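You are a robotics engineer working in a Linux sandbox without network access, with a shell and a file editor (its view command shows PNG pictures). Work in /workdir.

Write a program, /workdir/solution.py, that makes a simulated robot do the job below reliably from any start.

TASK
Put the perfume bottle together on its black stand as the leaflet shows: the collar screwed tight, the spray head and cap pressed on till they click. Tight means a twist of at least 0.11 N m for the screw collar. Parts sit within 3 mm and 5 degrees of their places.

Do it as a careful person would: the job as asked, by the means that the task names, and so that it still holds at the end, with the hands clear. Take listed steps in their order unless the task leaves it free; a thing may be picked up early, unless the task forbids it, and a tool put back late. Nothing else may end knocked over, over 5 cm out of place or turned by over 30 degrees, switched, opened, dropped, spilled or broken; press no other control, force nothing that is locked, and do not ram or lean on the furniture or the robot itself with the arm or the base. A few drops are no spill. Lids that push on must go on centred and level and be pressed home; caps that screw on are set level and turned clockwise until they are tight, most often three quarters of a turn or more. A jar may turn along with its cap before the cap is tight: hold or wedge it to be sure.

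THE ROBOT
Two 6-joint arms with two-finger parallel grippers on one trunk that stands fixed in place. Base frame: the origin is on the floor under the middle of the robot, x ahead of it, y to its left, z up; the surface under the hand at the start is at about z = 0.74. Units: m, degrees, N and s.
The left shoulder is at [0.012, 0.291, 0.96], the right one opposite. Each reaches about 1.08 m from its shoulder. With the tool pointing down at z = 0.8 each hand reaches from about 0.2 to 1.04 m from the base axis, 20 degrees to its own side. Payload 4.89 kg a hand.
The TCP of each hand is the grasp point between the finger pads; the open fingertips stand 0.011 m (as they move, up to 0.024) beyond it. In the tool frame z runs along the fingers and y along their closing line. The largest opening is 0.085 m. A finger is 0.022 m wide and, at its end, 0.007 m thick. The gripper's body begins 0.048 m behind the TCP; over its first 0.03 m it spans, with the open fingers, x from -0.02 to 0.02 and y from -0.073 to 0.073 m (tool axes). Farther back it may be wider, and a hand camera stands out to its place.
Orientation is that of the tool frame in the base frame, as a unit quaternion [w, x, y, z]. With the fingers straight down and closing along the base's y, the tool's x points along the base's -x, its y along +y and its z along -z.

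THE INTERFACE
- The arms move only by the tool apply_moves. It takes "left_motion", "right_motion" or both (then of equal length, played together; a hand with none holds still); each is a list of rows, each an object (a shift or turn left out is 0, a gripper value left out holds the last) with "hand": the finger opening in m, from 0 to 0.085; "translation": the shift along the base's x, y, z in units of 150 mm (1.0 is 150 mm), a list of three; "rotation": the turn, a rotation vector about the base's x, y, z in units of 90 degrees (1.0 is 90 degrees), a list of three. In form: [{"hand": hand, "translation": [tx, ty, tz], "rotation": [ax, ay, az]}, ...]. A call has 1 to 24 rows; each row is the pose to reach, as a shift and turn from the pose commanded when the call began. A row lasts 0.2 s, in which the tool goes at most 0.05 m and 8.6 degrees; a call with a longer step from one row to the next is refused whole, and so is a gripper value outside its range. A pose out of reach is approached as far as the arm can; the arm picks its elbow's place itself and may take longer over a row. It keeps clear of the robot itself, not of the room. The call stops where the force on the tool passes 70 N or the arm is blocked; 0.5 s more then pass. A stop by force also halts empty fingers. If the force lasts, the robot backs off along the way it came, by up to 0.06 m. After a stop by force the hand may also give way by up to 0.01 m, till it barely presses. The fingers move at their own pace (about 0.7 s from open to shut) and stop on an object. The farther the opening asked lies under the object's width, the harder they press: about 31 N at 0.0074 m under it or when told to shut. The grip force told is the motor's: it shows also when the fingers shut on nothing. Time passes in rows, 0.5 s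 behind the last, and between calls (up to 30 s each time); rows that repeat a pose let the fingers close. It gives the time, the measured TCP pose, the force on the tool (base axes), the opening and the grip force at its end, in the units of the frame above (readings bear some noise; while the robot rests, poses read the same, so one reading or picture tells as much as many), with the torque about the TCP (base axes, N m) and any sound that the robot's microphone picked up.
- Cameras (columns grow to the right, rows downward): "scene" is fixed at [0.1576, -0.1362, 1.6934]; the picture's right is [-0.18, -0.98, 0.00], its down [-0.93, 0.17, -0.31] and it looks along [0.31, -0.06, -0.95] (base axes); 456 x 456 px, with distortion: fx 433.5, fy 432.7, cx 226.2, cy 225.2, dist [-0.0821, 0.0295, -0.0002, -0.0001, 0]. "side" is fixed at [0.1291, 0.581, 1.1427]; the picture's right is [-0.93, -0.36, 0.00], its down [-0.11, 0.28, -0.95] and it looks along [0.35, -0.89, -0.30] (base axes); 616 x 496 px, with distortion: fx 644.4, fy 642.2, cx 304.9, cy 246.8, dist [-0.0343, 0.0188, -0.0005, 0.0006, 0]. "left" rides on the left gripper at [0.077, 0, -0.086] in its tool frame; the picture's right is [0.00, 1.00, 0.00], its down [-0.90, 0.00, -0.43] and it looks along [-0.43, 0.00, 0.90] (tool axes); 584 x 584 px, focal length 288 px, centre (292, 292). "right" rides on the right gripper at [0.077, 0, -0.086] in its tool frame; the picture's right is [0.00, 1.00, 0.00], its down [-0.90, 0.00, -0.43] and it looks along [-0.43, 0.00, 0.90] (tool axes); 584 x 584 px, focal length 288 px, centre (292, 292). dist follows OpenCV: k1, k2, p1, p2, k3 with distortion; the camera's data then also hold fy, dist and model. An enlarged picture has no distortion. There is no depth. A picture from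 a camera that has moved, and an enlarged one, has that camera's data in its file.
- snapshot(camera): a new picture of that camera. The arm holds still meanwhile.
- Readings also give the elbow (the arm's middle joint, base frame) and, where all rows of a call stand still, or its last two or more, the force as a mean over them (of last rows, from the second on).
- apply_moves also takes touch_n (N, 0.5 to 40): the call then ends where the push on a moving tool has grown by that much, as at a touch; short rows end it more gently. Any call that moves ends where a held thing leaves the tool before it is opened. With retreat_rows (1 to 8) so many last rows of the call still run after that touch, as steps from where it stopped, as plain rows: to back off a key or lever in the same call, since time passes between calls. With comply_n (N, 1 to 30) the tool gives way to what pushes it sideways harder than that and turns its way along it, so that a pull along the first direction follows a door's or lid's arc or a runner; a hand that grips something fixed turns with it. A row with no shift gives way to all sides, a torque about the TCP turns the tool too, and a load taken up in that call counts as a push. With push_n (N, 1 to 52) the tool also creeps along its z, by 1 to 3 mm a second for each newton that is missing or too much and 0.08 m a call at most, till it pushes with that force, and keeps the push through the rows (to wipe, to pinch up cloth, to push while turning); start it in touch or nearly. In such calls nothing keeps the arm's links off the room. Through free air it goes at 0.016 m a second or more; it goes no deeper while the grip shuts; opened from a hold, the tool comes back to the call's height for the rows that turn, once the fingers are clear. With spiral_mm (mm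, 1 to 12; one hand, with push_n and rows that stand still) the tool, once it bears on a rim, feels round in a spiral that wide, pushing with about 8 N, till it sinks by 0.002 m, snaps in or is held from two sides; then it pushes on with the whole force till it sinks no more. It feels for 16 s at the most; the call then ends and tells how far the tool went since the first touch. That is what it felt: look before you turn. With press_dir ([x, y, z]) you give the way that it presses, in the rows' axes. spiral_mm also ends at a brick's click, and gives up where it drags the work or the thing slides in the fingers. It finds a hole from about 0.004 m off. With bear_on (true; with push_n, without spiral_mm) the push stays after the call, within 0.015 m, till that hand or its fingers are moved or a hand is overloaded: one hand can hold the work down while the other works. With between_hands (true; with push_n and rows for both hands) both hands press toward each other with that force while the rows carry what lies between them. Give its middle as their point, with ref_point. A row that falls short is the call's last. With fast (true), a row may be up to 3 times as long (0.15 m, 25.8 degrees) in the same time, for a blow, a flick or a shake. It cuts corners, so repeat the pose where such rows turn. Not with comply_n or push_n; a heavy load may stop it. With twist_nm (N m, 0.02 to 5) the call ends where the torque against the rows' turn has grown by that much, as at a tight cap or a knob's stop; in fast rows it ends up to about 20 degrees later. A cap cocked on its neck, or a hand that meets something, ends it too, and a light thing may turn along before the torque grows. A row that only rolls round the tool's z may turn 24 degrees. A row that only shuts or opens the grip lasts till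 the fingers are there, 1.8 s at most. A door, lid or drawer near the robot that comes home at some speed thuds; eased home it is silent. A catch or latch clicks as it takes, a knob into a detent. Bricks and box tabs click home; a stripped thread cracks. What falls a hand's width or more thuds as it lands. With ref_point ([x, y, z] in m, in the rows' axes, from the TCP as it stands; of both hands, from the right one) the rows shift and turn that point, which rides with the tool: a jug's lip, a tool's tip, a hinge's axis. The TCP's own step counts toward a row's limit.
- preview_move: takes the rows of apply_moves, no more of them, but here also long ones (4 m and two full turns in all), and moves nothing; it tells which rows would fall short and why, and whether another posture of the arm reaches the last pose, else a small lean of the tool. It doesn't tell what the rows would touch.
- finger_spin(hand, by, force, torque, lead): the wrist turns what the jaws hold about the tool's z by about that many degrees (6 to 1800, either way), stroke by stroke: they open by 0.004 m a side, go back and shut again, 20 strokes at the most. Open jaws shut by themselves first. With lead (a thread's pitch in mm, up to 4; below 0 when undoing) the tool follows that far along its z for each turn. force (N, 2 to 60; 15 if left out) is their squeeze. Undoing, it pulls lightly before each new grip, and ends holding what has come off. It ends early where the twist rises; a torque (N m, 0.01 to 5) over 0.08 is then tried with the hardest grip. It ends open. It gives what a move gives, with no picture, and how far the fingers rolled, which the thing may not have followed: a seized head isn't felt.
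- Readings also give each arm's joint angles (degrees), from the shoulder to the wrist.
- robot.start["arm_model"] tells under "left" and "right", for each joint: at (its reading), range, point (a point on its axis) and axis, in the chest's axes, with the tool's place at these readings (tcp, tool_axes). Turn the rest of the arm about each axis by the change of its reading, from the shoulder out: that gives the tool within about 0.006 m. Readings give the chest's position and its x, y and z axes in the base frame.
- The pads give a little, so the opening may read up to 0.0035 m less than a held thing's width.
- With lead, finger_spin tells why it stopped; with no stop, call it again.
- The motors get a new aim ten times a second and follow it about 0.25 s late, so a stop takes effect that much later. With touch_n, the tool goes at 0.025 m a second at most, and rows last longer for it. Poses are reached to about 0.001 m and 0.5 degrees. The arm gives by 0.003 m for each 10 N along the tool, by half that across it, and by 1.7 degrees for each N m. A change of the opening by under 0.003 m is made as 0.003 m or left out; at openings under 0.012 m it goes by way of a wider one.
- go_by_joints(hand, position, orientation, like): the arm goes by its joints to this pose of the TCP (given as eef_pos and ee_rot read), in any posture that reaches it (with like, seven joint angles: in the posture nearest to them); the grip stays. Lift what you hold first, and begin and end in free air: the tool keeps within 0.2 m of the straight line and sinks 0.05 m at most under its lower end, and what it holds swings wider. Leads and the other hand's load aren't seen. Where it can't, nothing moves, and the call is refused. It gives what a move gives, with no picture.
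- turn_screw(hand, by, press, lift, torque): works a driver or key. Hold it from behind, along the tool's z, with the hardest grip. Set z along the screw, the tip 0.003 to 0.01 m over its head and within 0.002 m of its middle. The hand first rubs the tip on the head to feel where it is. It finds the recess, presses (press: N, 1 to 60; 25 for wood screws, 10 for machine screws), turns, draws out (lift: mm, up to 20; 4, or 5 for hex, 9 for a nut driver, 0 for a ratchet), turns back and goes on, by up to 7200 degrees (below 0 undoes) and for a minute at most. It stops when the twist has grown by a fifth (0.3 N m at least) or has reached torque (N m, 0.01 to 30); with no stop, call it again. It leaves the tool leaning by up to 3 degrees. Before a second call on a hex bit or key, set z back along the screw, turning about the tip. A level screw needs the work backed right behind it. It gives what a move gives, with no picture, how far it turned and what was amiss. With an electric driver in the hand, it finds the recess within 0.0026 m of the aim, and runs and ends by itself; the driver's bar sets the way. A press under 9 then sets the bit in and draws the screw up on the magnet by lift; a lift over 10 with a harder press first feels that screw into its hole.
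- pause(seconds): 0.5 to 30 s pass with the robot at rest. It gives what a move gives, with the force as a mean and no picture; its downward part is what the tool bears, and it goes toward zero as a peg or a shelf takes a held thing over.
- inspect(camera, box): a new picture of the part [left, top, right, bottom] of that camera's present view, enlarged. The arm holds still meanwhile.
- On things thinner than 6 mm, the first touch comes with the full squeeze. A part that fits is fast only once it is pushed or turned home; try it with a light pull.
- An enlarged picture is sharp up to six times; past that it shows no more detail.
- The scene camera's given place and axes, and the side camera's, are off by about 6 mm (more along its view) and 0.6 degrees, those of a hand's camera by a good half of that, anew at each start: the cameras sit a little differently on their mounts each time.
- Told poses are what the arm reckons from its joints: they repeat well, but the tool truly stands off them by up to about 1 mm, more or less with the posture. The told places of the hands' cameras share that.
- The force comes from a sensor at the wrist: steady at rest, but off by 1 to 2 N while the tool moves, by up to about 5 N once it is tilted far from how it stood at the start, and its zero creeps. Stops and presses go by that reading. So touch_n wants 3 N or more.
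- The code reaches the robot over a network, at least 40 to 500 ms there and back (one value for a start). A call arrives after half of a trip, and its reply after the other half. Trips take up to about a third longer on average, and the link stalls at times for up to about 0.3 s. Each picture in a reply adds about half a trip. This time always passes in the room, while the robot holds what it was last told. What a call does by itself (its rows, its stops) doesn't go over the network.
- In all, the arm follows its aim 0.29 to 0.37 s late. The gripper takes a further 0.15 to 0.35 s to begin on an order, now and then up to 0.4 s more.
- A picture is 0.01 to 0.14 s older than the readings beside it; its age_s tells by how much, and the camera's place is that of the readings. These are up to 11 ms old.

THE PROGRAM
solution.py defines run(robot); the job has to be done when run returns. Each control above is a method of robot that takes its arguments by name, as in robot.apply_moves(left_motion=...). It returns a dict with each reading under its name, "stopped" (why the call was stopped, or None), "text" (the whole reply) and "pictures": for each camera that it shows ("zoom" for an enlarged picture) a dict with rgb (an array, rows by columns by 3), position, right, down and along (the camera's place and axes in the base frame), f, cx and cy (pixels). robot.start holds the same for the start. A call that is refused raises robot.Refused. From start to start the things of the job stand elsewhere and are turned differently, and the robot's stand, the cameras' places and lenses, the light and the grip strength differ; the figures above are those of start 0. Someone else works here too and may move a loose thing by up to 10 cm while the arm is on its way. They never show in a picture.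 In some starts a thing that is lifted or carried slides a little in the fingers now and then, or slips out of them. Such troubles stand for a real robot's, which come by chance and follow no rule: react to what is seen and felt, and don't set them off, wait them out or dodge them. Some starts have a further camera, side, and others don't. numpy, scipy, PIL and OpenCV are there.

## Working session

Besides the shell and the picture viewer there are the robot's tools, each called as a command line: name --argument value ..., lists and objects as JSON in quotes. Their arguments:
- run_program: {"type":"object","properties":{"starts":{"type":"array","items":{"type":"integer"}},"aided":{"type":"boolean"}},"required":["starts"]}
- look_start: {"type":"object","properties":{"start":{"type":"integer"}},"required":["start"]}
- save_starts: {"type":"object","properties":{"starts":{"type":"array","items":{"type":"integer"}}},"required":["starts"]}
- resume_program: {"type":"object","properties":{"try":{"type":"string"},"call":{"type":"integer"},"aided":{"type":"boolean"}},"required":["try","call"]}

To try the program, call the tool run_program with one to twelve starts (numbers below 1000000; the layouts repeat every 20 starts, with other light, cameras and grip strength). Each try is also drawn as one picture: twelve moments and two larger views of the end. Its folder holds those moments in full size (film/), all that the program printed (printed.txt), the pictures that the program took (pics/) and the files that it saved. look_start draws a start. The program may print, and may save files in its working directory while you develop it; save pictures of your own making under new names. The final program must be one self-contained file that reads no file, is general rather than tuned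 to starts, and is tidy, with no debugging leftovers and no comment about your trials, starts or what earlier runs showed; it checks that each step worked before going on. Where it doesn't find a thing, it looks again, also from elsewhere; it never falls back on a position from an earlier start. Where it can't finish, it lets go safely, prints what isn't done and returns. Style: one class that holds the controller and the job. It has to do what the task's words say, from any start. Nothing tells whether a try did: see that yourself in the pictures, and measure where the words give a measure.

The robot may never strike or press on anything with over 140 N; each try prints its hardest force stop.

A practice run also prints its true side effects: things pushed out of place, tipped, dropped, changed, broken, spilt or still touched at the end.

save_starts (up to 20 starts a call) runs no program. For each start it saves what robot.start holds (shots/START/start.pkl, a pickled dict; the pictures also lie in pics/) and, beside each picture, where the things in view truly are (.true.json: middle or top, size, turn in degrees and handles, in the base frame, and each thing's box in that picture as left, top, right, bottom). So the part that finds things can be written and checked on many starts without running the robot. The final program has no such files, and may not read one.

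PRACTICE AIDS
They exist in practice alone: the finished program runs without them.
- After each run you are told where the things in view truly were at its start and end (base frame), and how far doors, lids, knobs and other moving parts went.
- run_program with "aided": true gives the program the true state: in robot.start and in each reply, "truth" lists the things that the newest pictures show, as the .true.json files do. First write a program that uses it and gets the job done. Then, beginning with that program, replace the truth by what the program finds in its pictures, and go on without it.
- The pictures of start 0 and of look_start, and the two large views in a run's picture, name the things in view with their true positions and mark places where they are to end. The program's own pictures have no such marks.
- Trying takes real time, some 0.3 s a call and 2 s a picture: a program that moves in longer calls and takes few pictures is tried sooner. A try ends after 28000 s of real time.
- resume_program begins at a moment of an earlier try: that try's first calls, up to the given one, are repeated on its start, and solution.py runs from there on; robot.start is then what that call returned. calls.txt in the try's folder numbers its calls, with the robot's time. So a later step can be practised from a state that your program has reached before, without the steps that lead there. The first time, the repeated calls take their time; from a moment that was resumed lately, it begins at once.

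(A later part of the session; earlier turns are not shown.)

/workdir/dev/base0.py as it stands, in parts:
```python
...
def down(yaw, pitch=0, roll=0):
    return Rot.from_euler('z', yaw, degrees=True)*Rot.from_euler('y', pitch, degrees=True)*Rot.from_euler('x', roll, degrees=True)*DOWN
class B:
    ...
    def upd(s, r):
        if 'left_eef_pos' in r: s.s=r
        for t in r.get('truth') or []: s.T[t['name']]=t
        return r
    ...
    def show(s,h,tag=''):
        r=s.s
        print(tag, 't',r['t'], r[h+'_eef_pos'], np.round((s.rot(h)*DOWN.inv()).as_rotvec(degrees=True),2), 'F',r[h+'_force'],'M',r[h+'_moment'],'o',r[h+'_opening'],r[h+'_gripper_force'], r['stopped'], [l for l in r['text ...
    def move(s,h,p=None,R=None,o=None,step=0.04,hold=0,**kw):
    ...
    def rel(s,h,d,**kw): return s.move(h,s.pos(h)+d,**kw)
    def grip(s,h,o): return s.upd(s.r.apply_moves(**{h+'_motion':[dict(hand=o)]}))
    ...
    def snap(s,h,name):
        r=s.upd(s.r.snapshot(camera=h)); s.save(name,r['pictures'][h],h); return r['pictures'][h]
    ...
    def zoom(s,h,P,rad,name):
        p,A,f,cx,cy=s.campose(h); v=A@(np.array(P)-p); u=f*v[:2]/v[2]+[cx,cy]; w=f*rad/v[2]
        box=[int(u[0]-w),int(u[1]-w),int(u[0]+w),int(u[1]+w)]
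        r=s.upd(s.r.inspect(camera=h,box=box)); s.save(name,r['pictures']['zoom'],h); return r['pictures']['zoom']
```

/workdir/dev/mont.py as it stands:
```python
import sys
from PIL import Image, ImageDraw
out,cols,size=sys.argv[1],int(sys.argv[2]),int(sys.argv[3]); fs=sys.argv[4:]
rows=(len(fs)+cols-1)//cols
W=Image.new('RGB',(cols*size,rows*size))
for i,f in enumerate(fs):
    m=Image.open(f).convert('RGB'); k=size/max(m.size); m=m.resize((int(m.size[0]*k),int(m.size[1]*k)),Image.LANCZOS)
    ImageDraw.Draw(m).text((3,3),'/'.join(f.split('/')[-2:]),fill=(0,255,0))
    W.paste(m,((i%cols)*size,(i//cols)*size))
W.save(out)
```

```bash
cd /workdir/runs/005_start0; sed 's/\["[a-z]* joints allow[^"]*"/[/' printed.txt | cut -c1-220; python3 /workdir/dev/mont.py /tmp/a.png 3 616 {flask,sleeve,seal,tube,plate,collar,head,cap,band}_side.png; python3 /workdir/dev/mont.py /tmp/b.png 3 616 {flask,sleeve,seal,tube,plate,collar,head,cap,band}_under.png; python3 /workdir/dev/mont.py /tmp/c.png 3 584 {flask,sleeve,seal,tube,plate,collar,head,cap,band}_hand.png; python3 /workdir/dev/mont.py /tmp/d.png 3 500 {flask,sleeve,seal,tube,plate,collar,head,cap,band}_grip.png
```

```text
flask at t 3.9 [0.4845, 0.1068, 0.818] [ 0.34 -0.34 -7.68] F [0.2, -0.1, 0.0] M [0.01, 0.04, 0.01] o 0.0503 0.3 None []
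flask gripped t 6.5 [0.4844, 0.1067, 0.8182] [ 0.34 -0.46 -7.68] F [0.2, 0.1, 0.0] M [-0.02, 0.05, 0.01] o 0.0344 30.0 None []
flask lifted t 7.9 [0.4845, 0.1067, 0.8378] [-0.11  0.23 -7.68] F [-0.2, 0.1, -1.4] M [-0.03, -0.02, -0.02] o 0.0344 30.4 None []
flask tilted t 14.8 [0.3605, 0.1192, 1.0302] [ 39.7   56.22 -62.24] F [2.4, 0.6, -3.1] M [0.24, 0.29, 0.31] o 0.0344 30.2 None []
flask back t 22.9 [0.4844, 0.1065, 0.819] [ 0.    0.11 -8.15] F [0.5, -0.3, -0.9] M [0.04, 0.09, 0.0] o 0.0344 30.5 None []
sleeve at t 29.9 [0.5602, 0.0957, 0.8066] [ 0.    0.11 -8.15] F [0.1, 0.0, 0.5] M [-0.09, 0.04, 0.0] o 0.0597 0.5 None []
sleeve gripped t 32.4 [0.5601, 0.0955, 0.807] [ 0.11  0.11 -8.15] F [0.0, -0.4, 2.4] M [0.05, 0.05, 0.0] o 0.0445 30.6 None []
sleeve lifted t 33.9 [0.5608, 0.0958, 0.8263] [-0.34  0.11 -7.8 ] F [0.3, 0.2, -0.5] M [-0.03, 0.05, -0.02] o 0.0445 30.5 None []
sleeve tilted t 40.9 [0.3603, 0.1196, 1.0301] [ 39.72  56.11 -62.26] F [2.9, 0.8, -1.9] M [0.14, 0.3, 0.39] o 0.0445 30.8 None []
sleeve back t 49.2 [0.5604, 0.0958, 0.8078] [ 0.    0.11 -7.8 ] F [0.2, 0.2, 0.0] M [-0.03, 0.02, 0.0] o 0.0445 30.0 None []
seal at t 56.4 [0.4709, 0.013, 0.7785] [ 0.11  0.   -8.38] F [0.6, 0.2, -0.1] M [-0.03, 0.1, 0.01] o 0.0319 0.1 None []
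seal gripped t 58.2 [0.4709, 0.0129, 0.7786] [ 0.11  0.   -8.38] F [0.3, 0.3, 0.0] M [-0.05, 0.05, 0.0] o 0.016 20.3 None []
seal lifted t 59.9 [0.4707, 0.013, 0.7989] [ 0.11  0.   -7.8 ] F [0.2, 0.5, -0.2] M [-0.07, 0.04, -0.02] o 0.016 20.5 None []
seal tilted t 67.0 [0.36, 0.1196, 1.0311] [ 39.61  56.4  -62.29] F [2.6, 0.9, -2.0] M [0.24, 0.31, 0.35] o 0.016 20.7 None []
seal back t 75.3 [0.4701, 0.0131, 0.7798] [ 0.11  0.   -7.91] F [0.9, 0.0, 0.4] M [-0.02, 0.12, 0.01] o 0.016 20.8 None []
tube at t 82.6 [0.5484, 0.0026, 0.8615] [ 0.   -0.11 -7.91] F [0.1, 0.5, 0.1] M [-0.07, 0.03, 0.0] o 0.026 0.0 None []
tube gripped t 84.5 [0.5483, 0.0026, 0.8614] [ 0.   -0.11 -7.91] F [-0.2, 0.4, 0.4] M [-0.06, -0.01, 0.0] o 0.0101 20.6 None []
tube lifted t 87.7 [0.5479, 0.0024, 0.9708] [ 0.    0.34 -7.91] F [0.1, 0.3, -0.5] M [-0.04, 0.03, -0.01] o 0.0101 21.0 None []
tube tilted t 94.4 [0.3604, 0.1198, 1.0299] [ 39.6   56.52 -61.9 ] F [2.4, 1.1, -1.5] M [0.16, 0.28, 0.33] o 0.0101 20.9 None []
tube back t 105.8 [0.5478, 0.0029, 0.8618] [ 0.11 -0.34 -8.15] F [0.2, 0.0, 0.2] M [-0.01, 0.04, 0.0] o 0.0101 21.4 None []
plate at t 115.5 [0.5092, -0.3312, 0.7734] [ -0.23  -0.11 -14.01] F [-0.3, -0.2, 0.3] M [0.01, -0.05, 0.0] o 0.0659 0.0 None []
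plate gripped t 117.8 [0.5092, -0.3312, 0.7735] [ -0.23  -0.11 -14.01] F [-0.3, -0.4, 0.4] M [0.05, -0.07, 0.01] o 0.0496 30.5 None []
plate lifted t 119.3 [0.5092, -0.3309, 0.7929] [ -0.23  -0.11 -14.01] F [-0.2, -0.1, -0.8] M [0.02, -0.04, -0.01] o 0.0496 29.8 None []
plate tilted t 127.1 [0.361, 0.0994, 1.0307] [ 39.61  56.66 -62.04] F [2.5, -0.1, -1.9] M [0.18, 0.21, 0.23] o 0.0496 29.9 None []
plate back t 136.2 [0.509, -0.3313, 0.7734] [  0.    -0.23 -13.89] F [-0.7, -0.5, 0.5] M [0.05, -0.08, 0.0] o 0.0496 29.9 None []
collar at t 143.3 [0.4318, -0.299, 0.7739] [  0.11   0.23 -13.89] F [0.0, -0.1, 0.4] M [0.02, 0.0, 0.01] o 0.0409 0.0 None []
collar gripped t 145.6 [0.4318, -0.2989, 0.7739] [  0.11   0.23 -13.89] F [-0.1, -0.3, 0.4] M [0.04, -0.02, 0.01] o 0.0249 29.7 None []
collar lifted t 147.1 [0.4315, -0.2987, 0.7935] [  0.    -0.34 -13.89] F [-0.1, 0.4, 0.3] M [-0.06, -0.01, 0.0] o 0.0249 30.2 None []
collar tilted t 154.9 [0.3599, 0.0995, 1.0303] [ 39.71  56.61 -61.87] F [2.7, 0.5, -1.8] M [0.19, 0.25, 0.32] o 0.0249 30.3 None []
collar back t 163.8 [0.4315, -0.2988, 0.7746] [ -0.23   0.11 -14.25] F [-0.2, 0.2, 0.5] M [-0.05, -0.03, 0.02] o 0.0249 30.3 None []
head at t 171.2 [0.4194, -0.3519, 0.7709] [ -0.11   0.23 -14.14] F [-0.2, 0.2, 0.3] M [-0.03, -0.04, 0.01] o 0.0293 0.2 None []
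head gripped t 172.9 [0.4193, -0.3519, 0.7709] [ -0.11   0.23 -14.14] F [0.1, -0.1, 0.7] M [0.01, 0.01, 0.01] o 0.0127 24.0 None []
head lifted t 174.8 [0.4192, -0.3522, 0.7911] [ -0.11  -0.11 -13.67] F [-0.1, -0.2, -0.1] M [0.02, -0.02, 0.0] o 0.0127 23.5 None []
head tilted t 182.8 [0.36, 0.0996, 1.0308] [ 39.32  56.61 -62.12] F [2.6, 0.5, -1.2] M [0.16, 0.22, 0.3] o 0.0127 23.6 None []
head back t 192.1 [0.4189, -0.352, 0.7741] [  0.11   0.   -13.89] F [-0.7, -1.5, 6.0] M [-0.02, -0.01, 0.02] o 0.0127 24.2 None []
cap at t 199.5 [0.4884, -0.414, 0.7832] [  0.    -0.11 -13.89] F [0.1, -0.2, 0.5] M [0.01, 0.01, 0.02] o 0.05 0.1 None []
cap gripped t 201.8 [0.4884, -0.414, 0.7834] [  0.    -0.11 -13.89] F [-0.4, -0.4, 0.6] M [0.05, -0.06, 0.02] o 0.034 30.3 None []
cap lifted t 203.4 [0.4882, -0.4139, 0.8022] [ -0.11   0.23 -13.89] F [-0.1, 0.1, -0.1] M [-0.02, -0.03, 0.01] o 0.034 30.6 None []
cap tilted t 211.6 [0.3608, 0.0995, 1.0307] [ 39.72  56.5  -61.89] F [2.6, 0.1, -1.6] M [0.16, 0.22, 0.29] o 0.034 30.3 None []
cap back t 221.1 [0.4883, -0.4143, 0.7845] [  0.23  -0.11 -14.14] F [-0.4, -0.5, 0.0] M [0.05, -0.06, 0.01] o 0.034 30.0 None []
band at t 228.2 [0.408, -0.4012, 0.7683] [ -0.23  -0.11 -14.25] F [-0.5, 0.0, 1.6] M [-0.01, -0.09, 0.02] o 0.0528 0.3 None []
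band gripped t 230.7 [0.4083, -0.4012, 0.7693] [ -0.11  -0.11 -13.55] F [-1.5, -2.4, 3.8] M [-0.1, -0.07, 0.0] o 0.0359 30.2 None []
band lifted t 232.2 [0.4081, -0.4011, 0.7871] [ -0.11  -0.11 -14.14] F [0.0, -0.3, -0.3] M [0.02, -0.01, 0.0] o 0.0359 30.1 None []
band tilted t 240.5 [0.3605, 0.0993, 1.0307] [ 39.85  56.25 -62.02] F [2.6, 0.4, -1.6] M [0.18, 0.22, 0.28] o 0.0359 29.8 None []
band back t 250.0 [0.4079, -0.4013, 0.7695] [  0.     0.11 -14.25] F [-0.4, -0.1, 0.3] M [0.01, -0.07, 0.02] o 0.0359 30.1 None []
```

View /tmp/a.png

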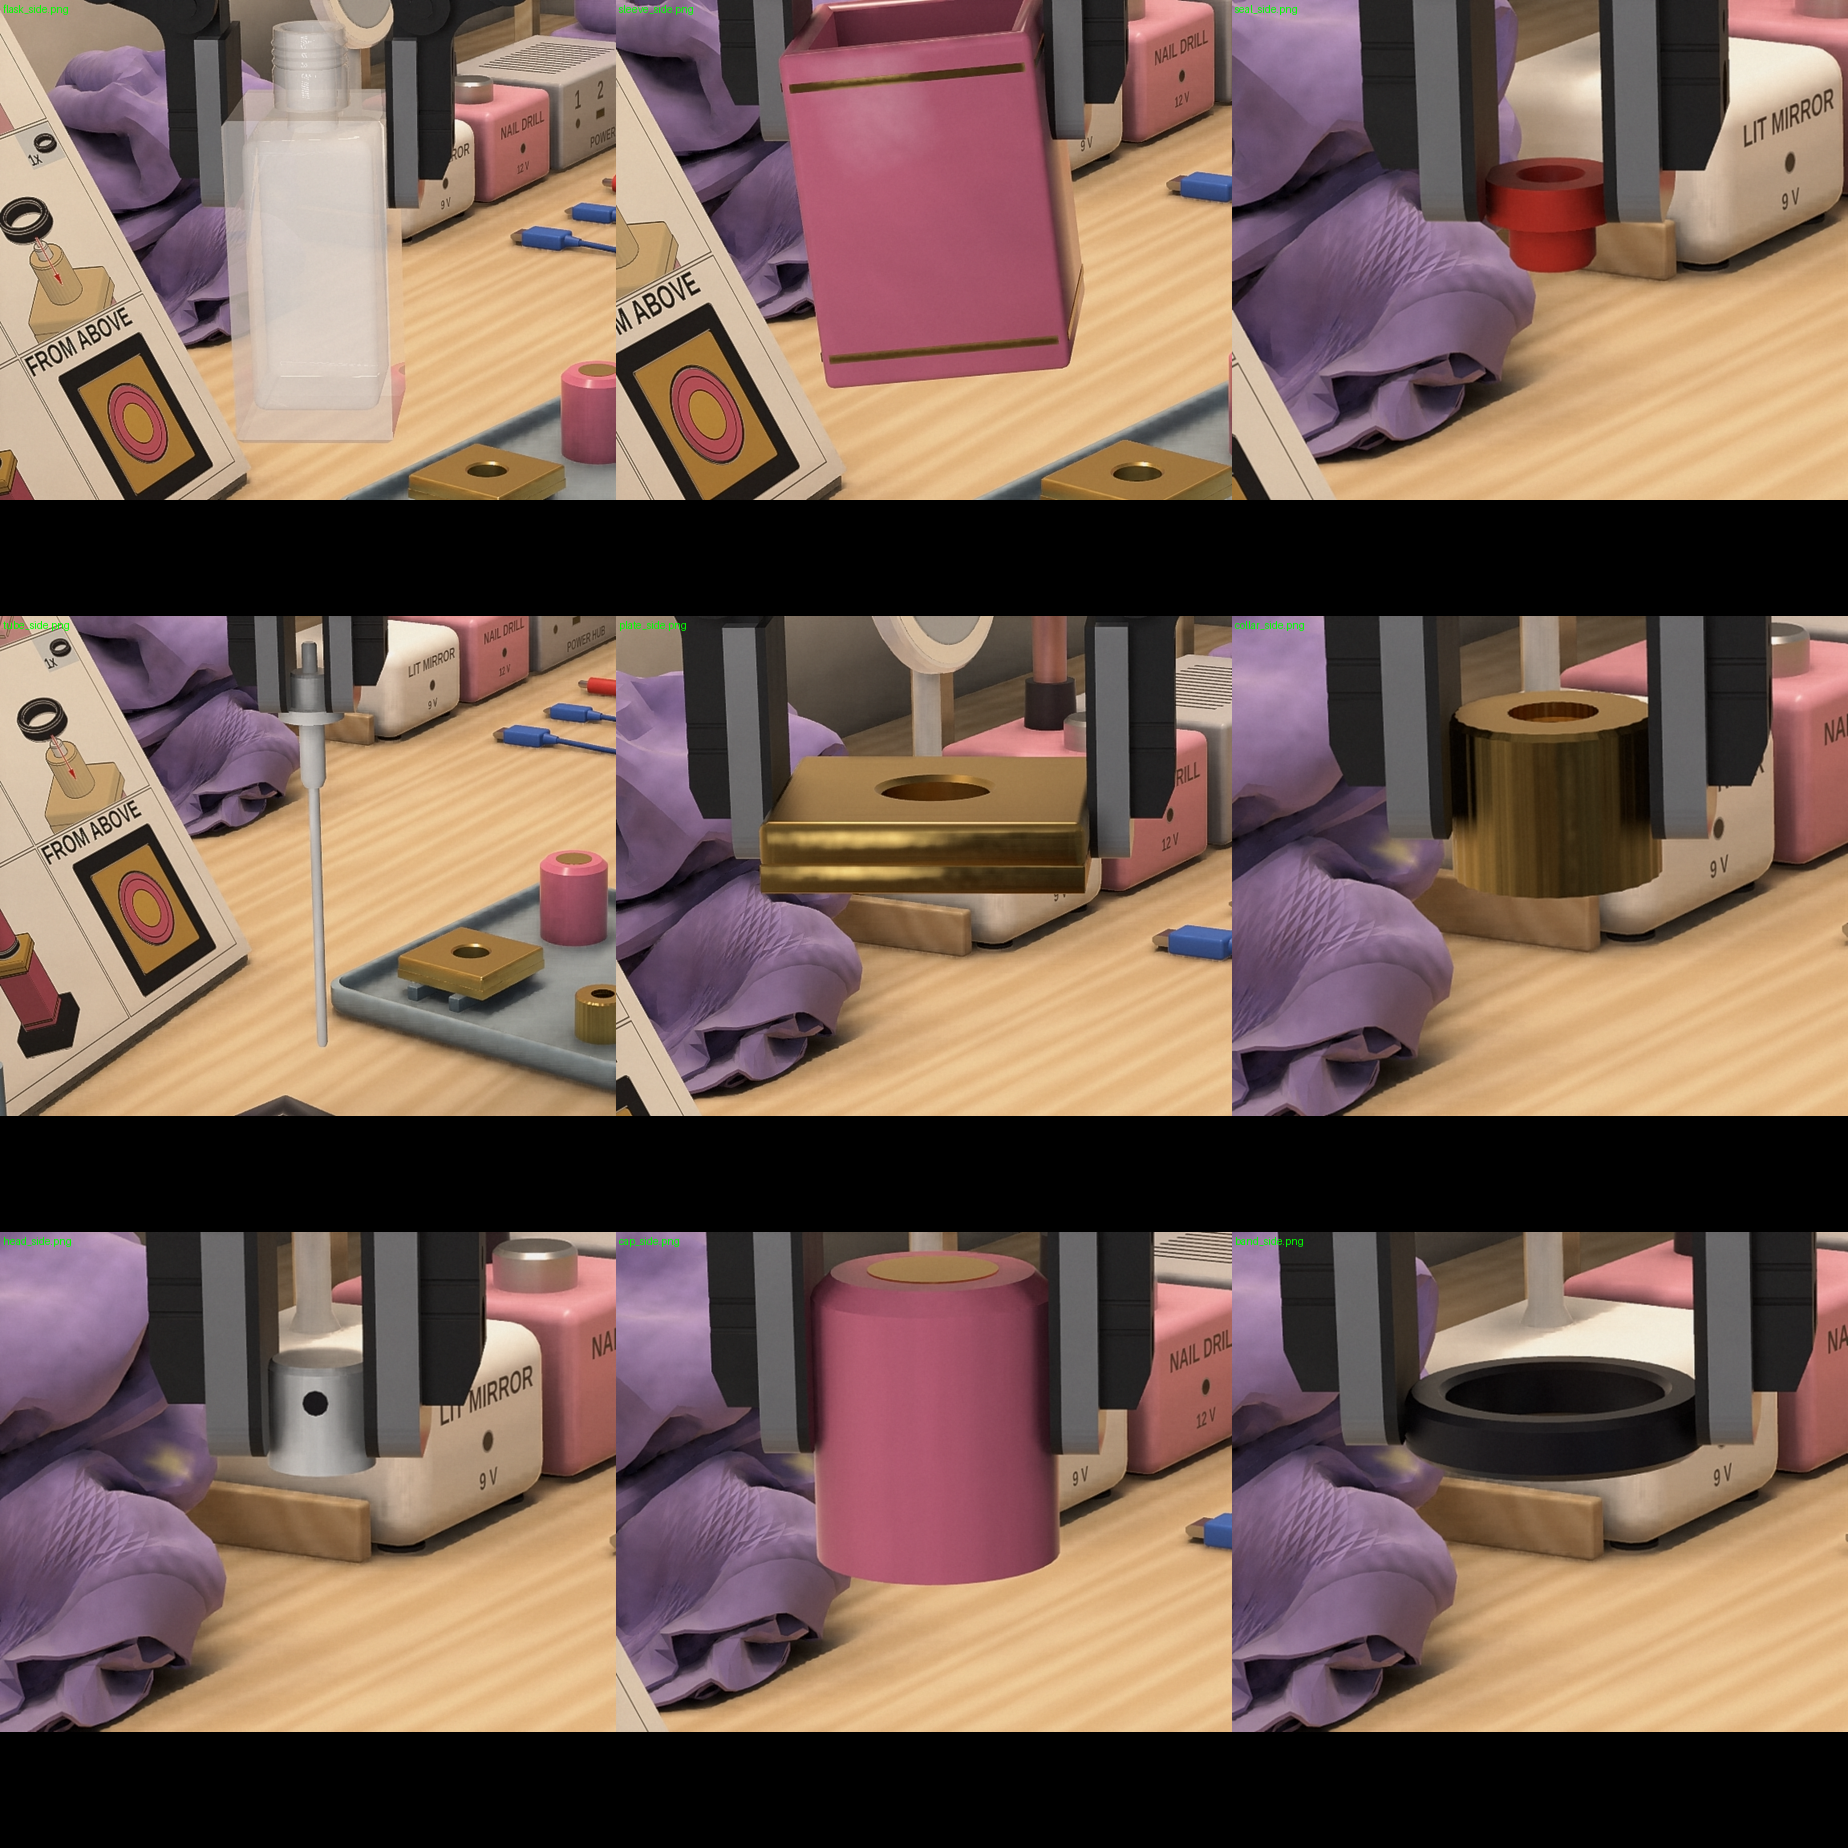

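View /tmp/b.png

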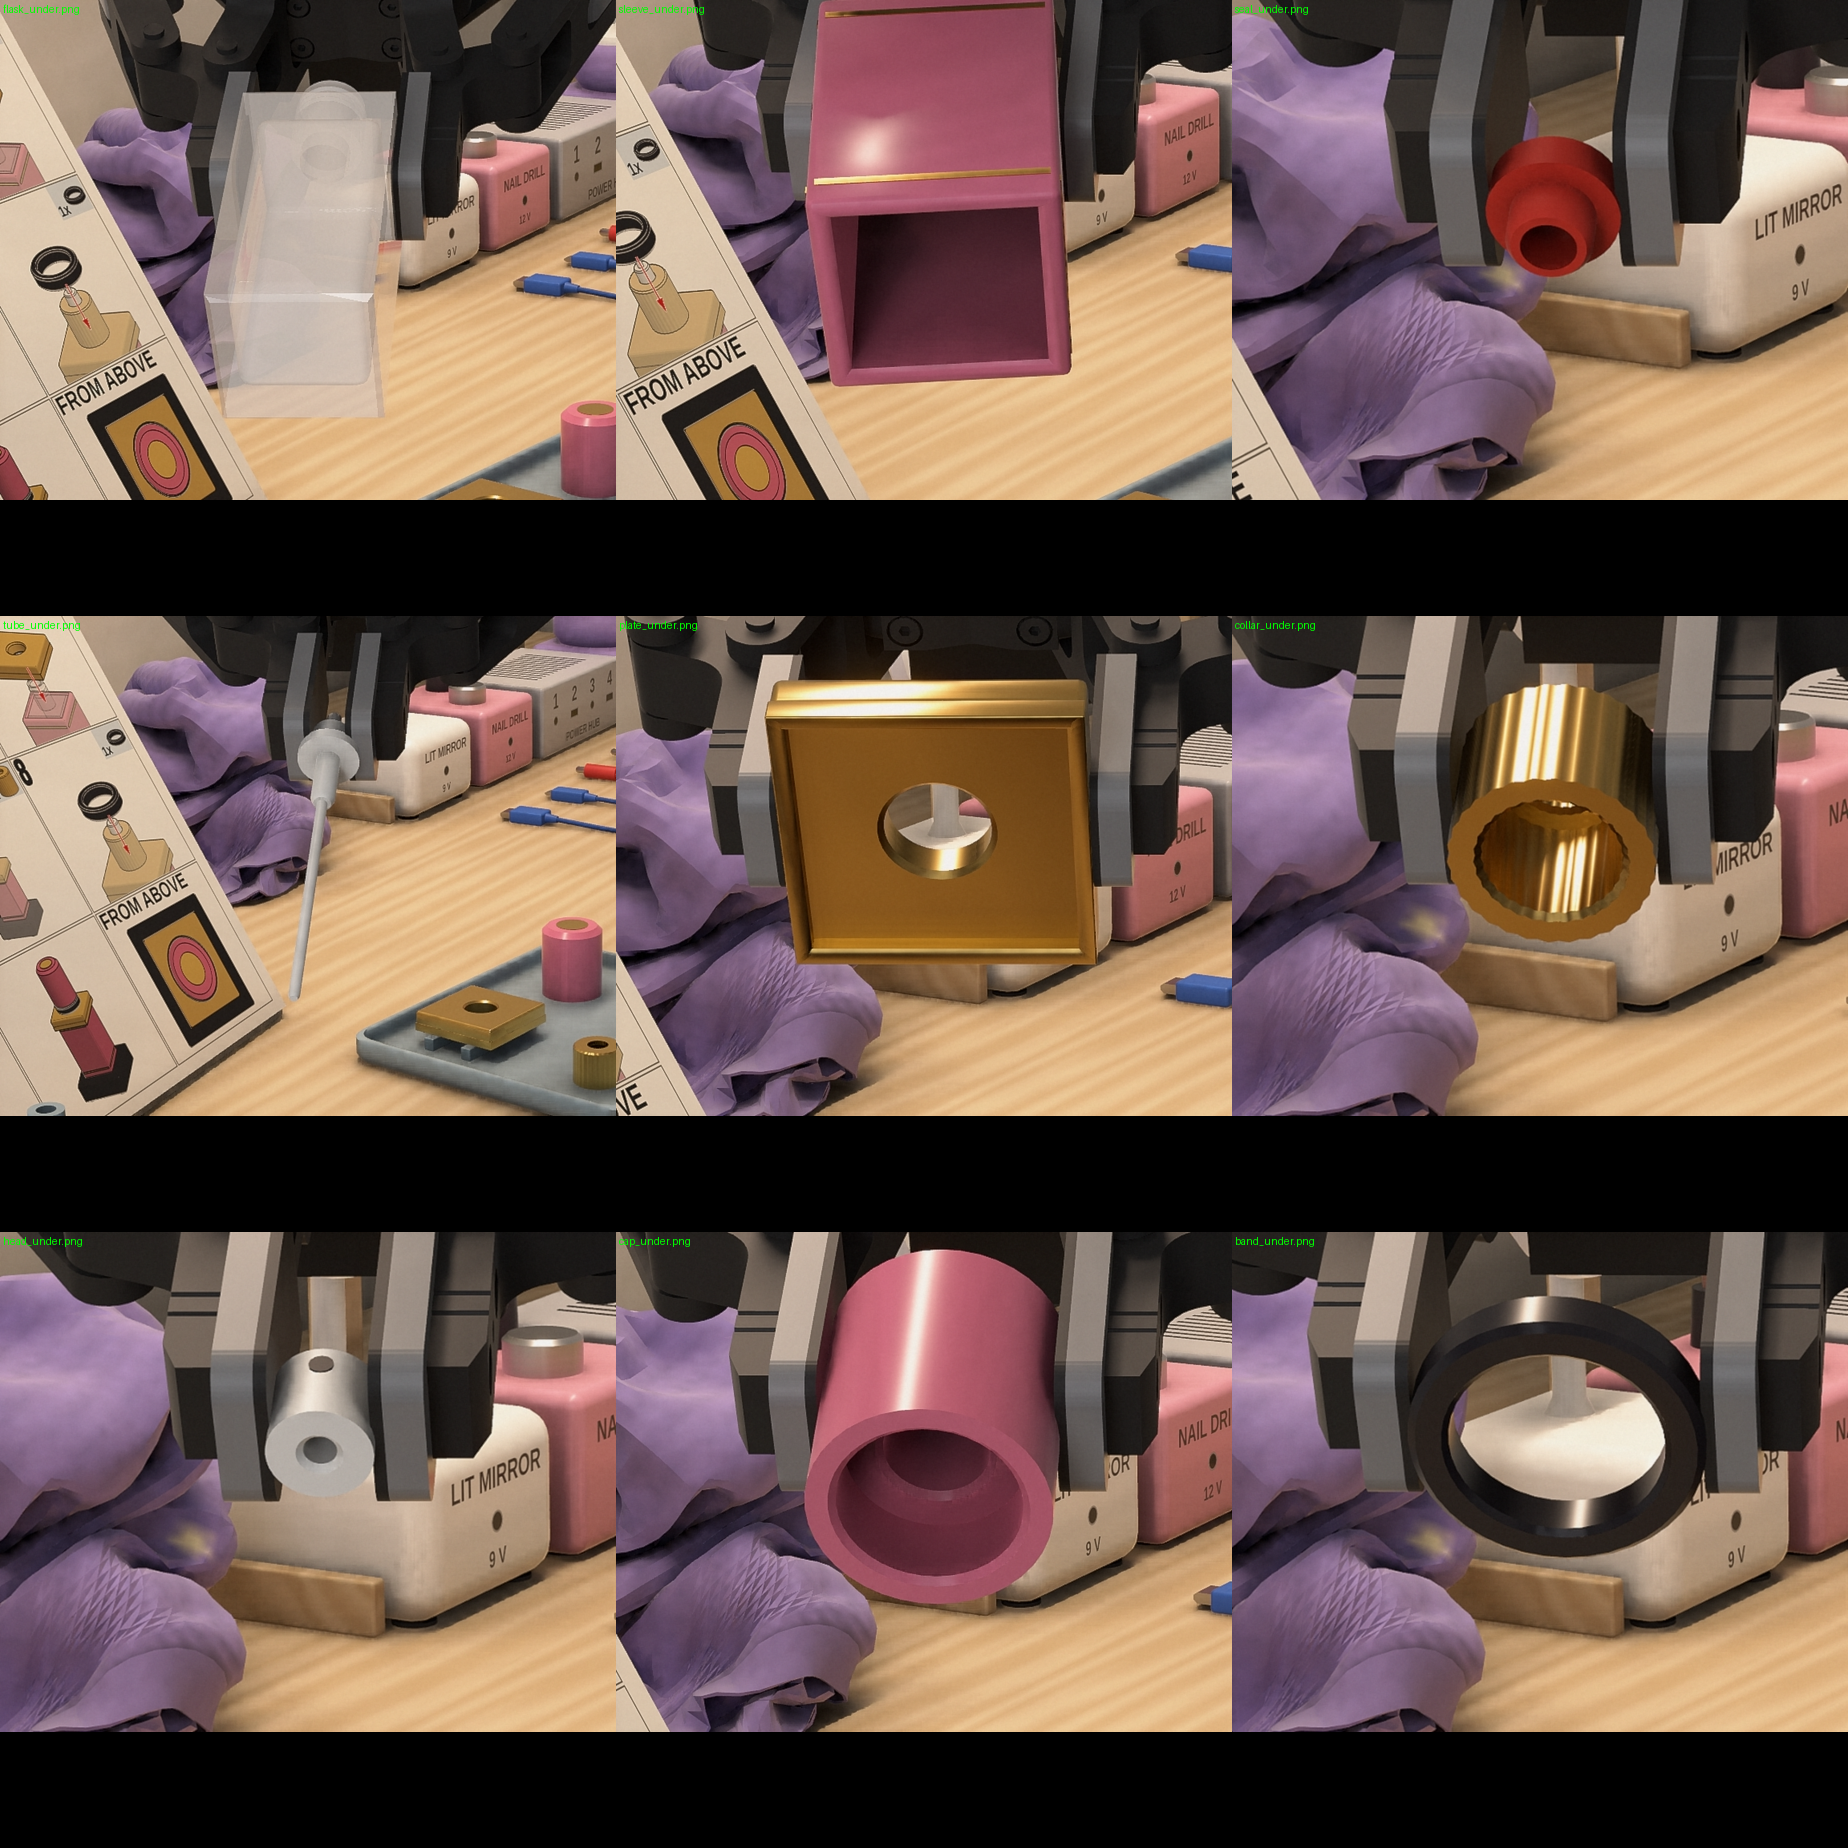

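View /tmp/c.png

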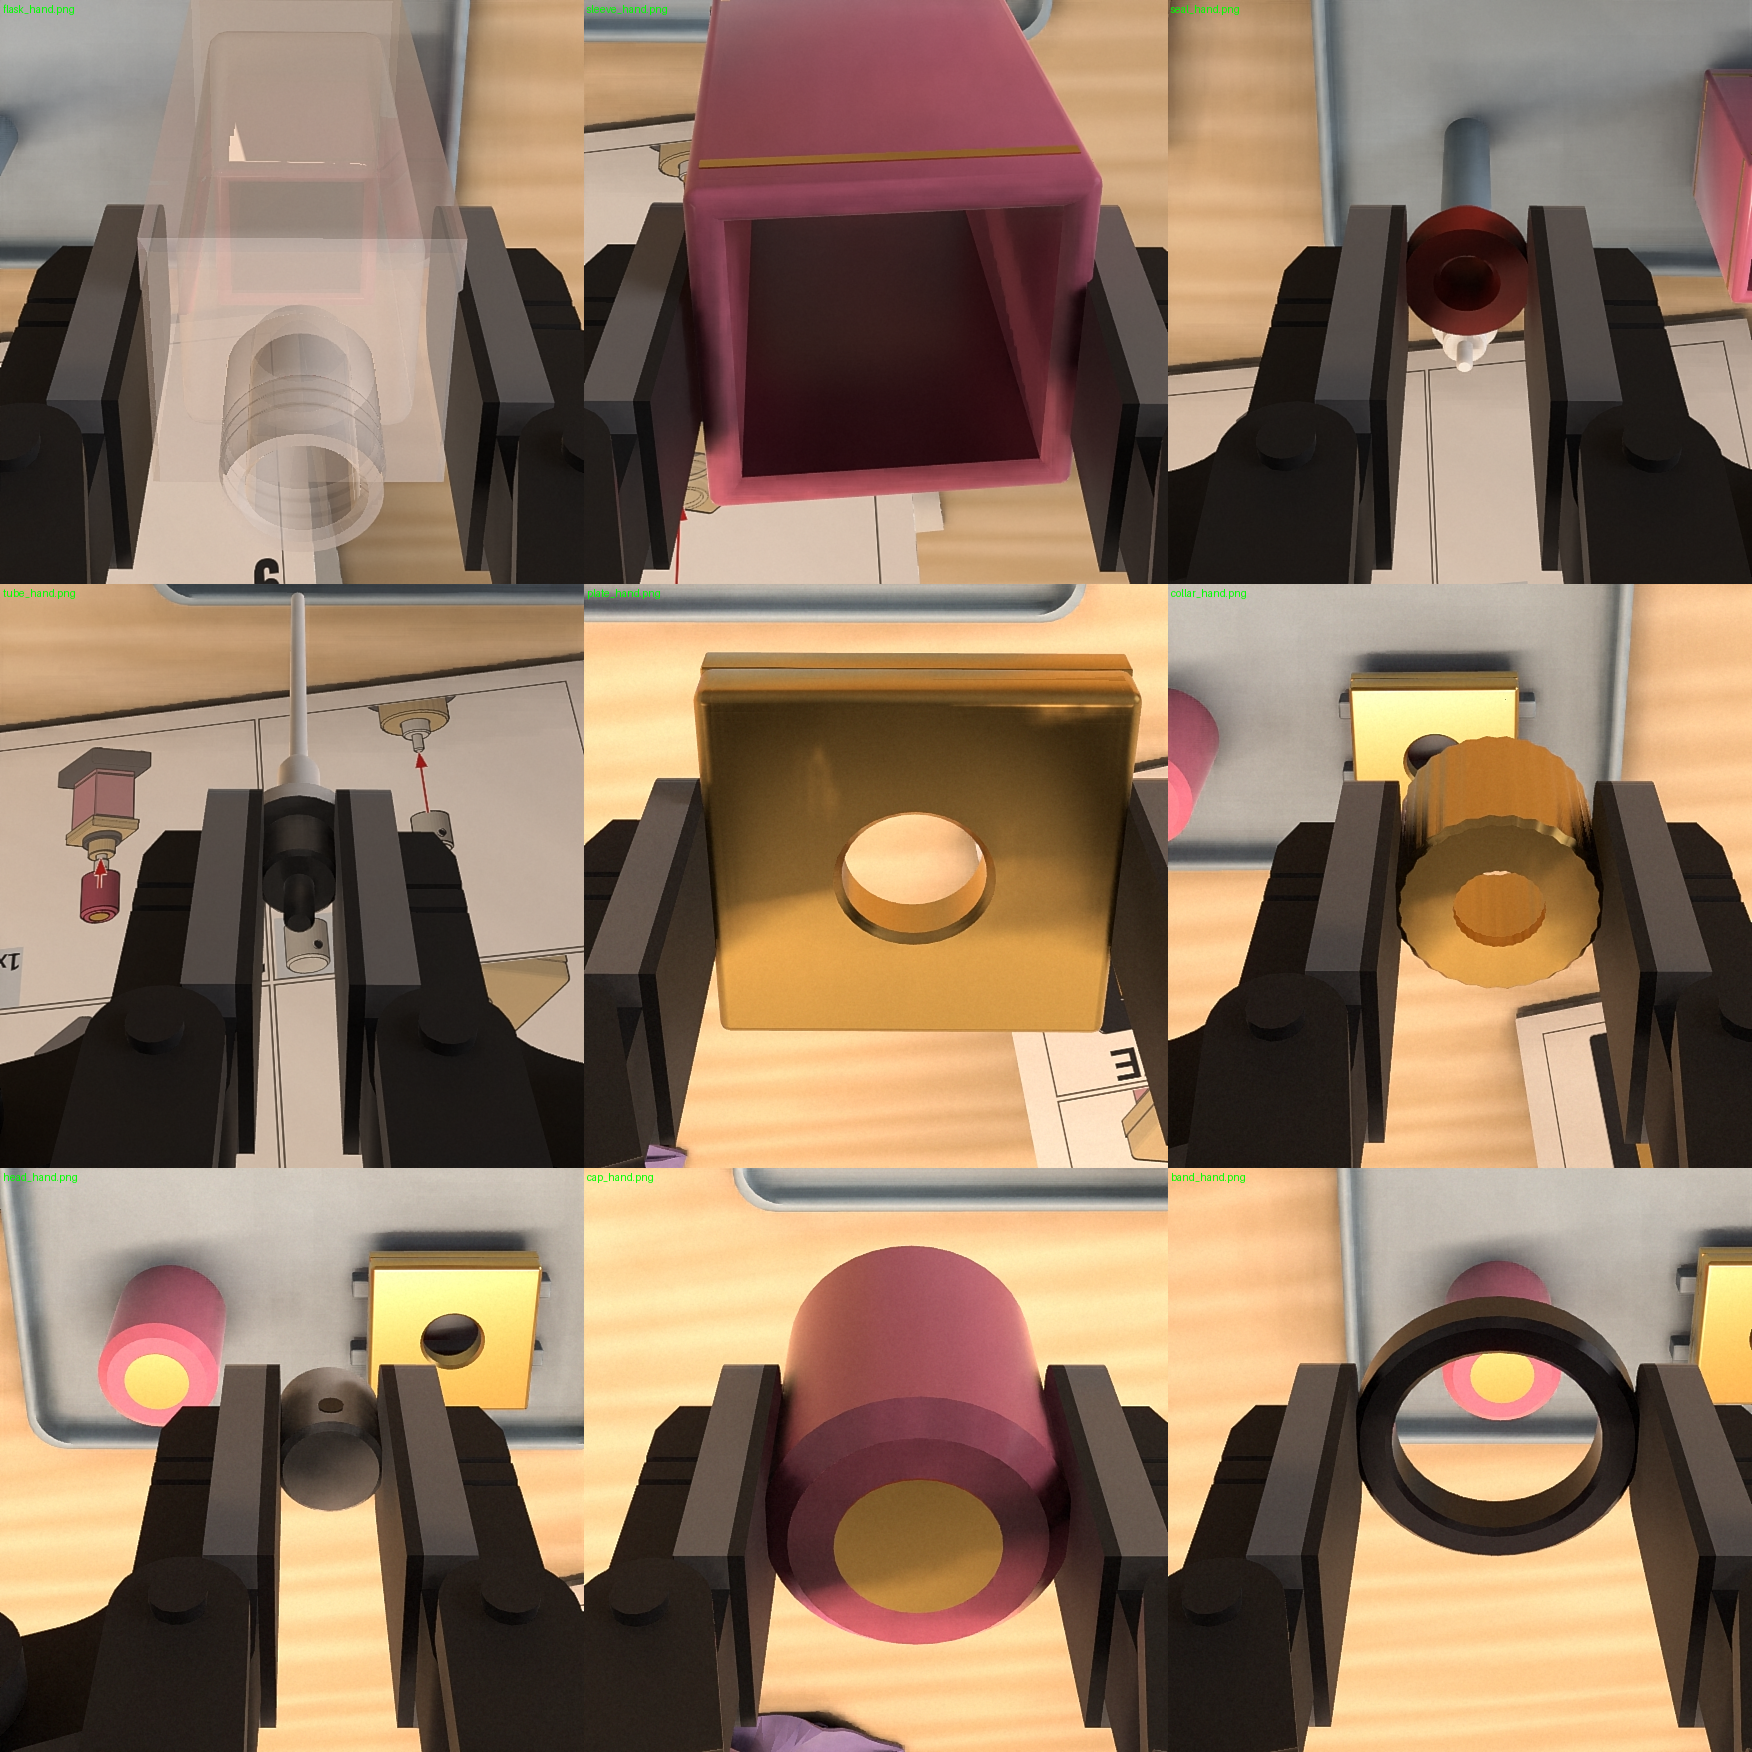

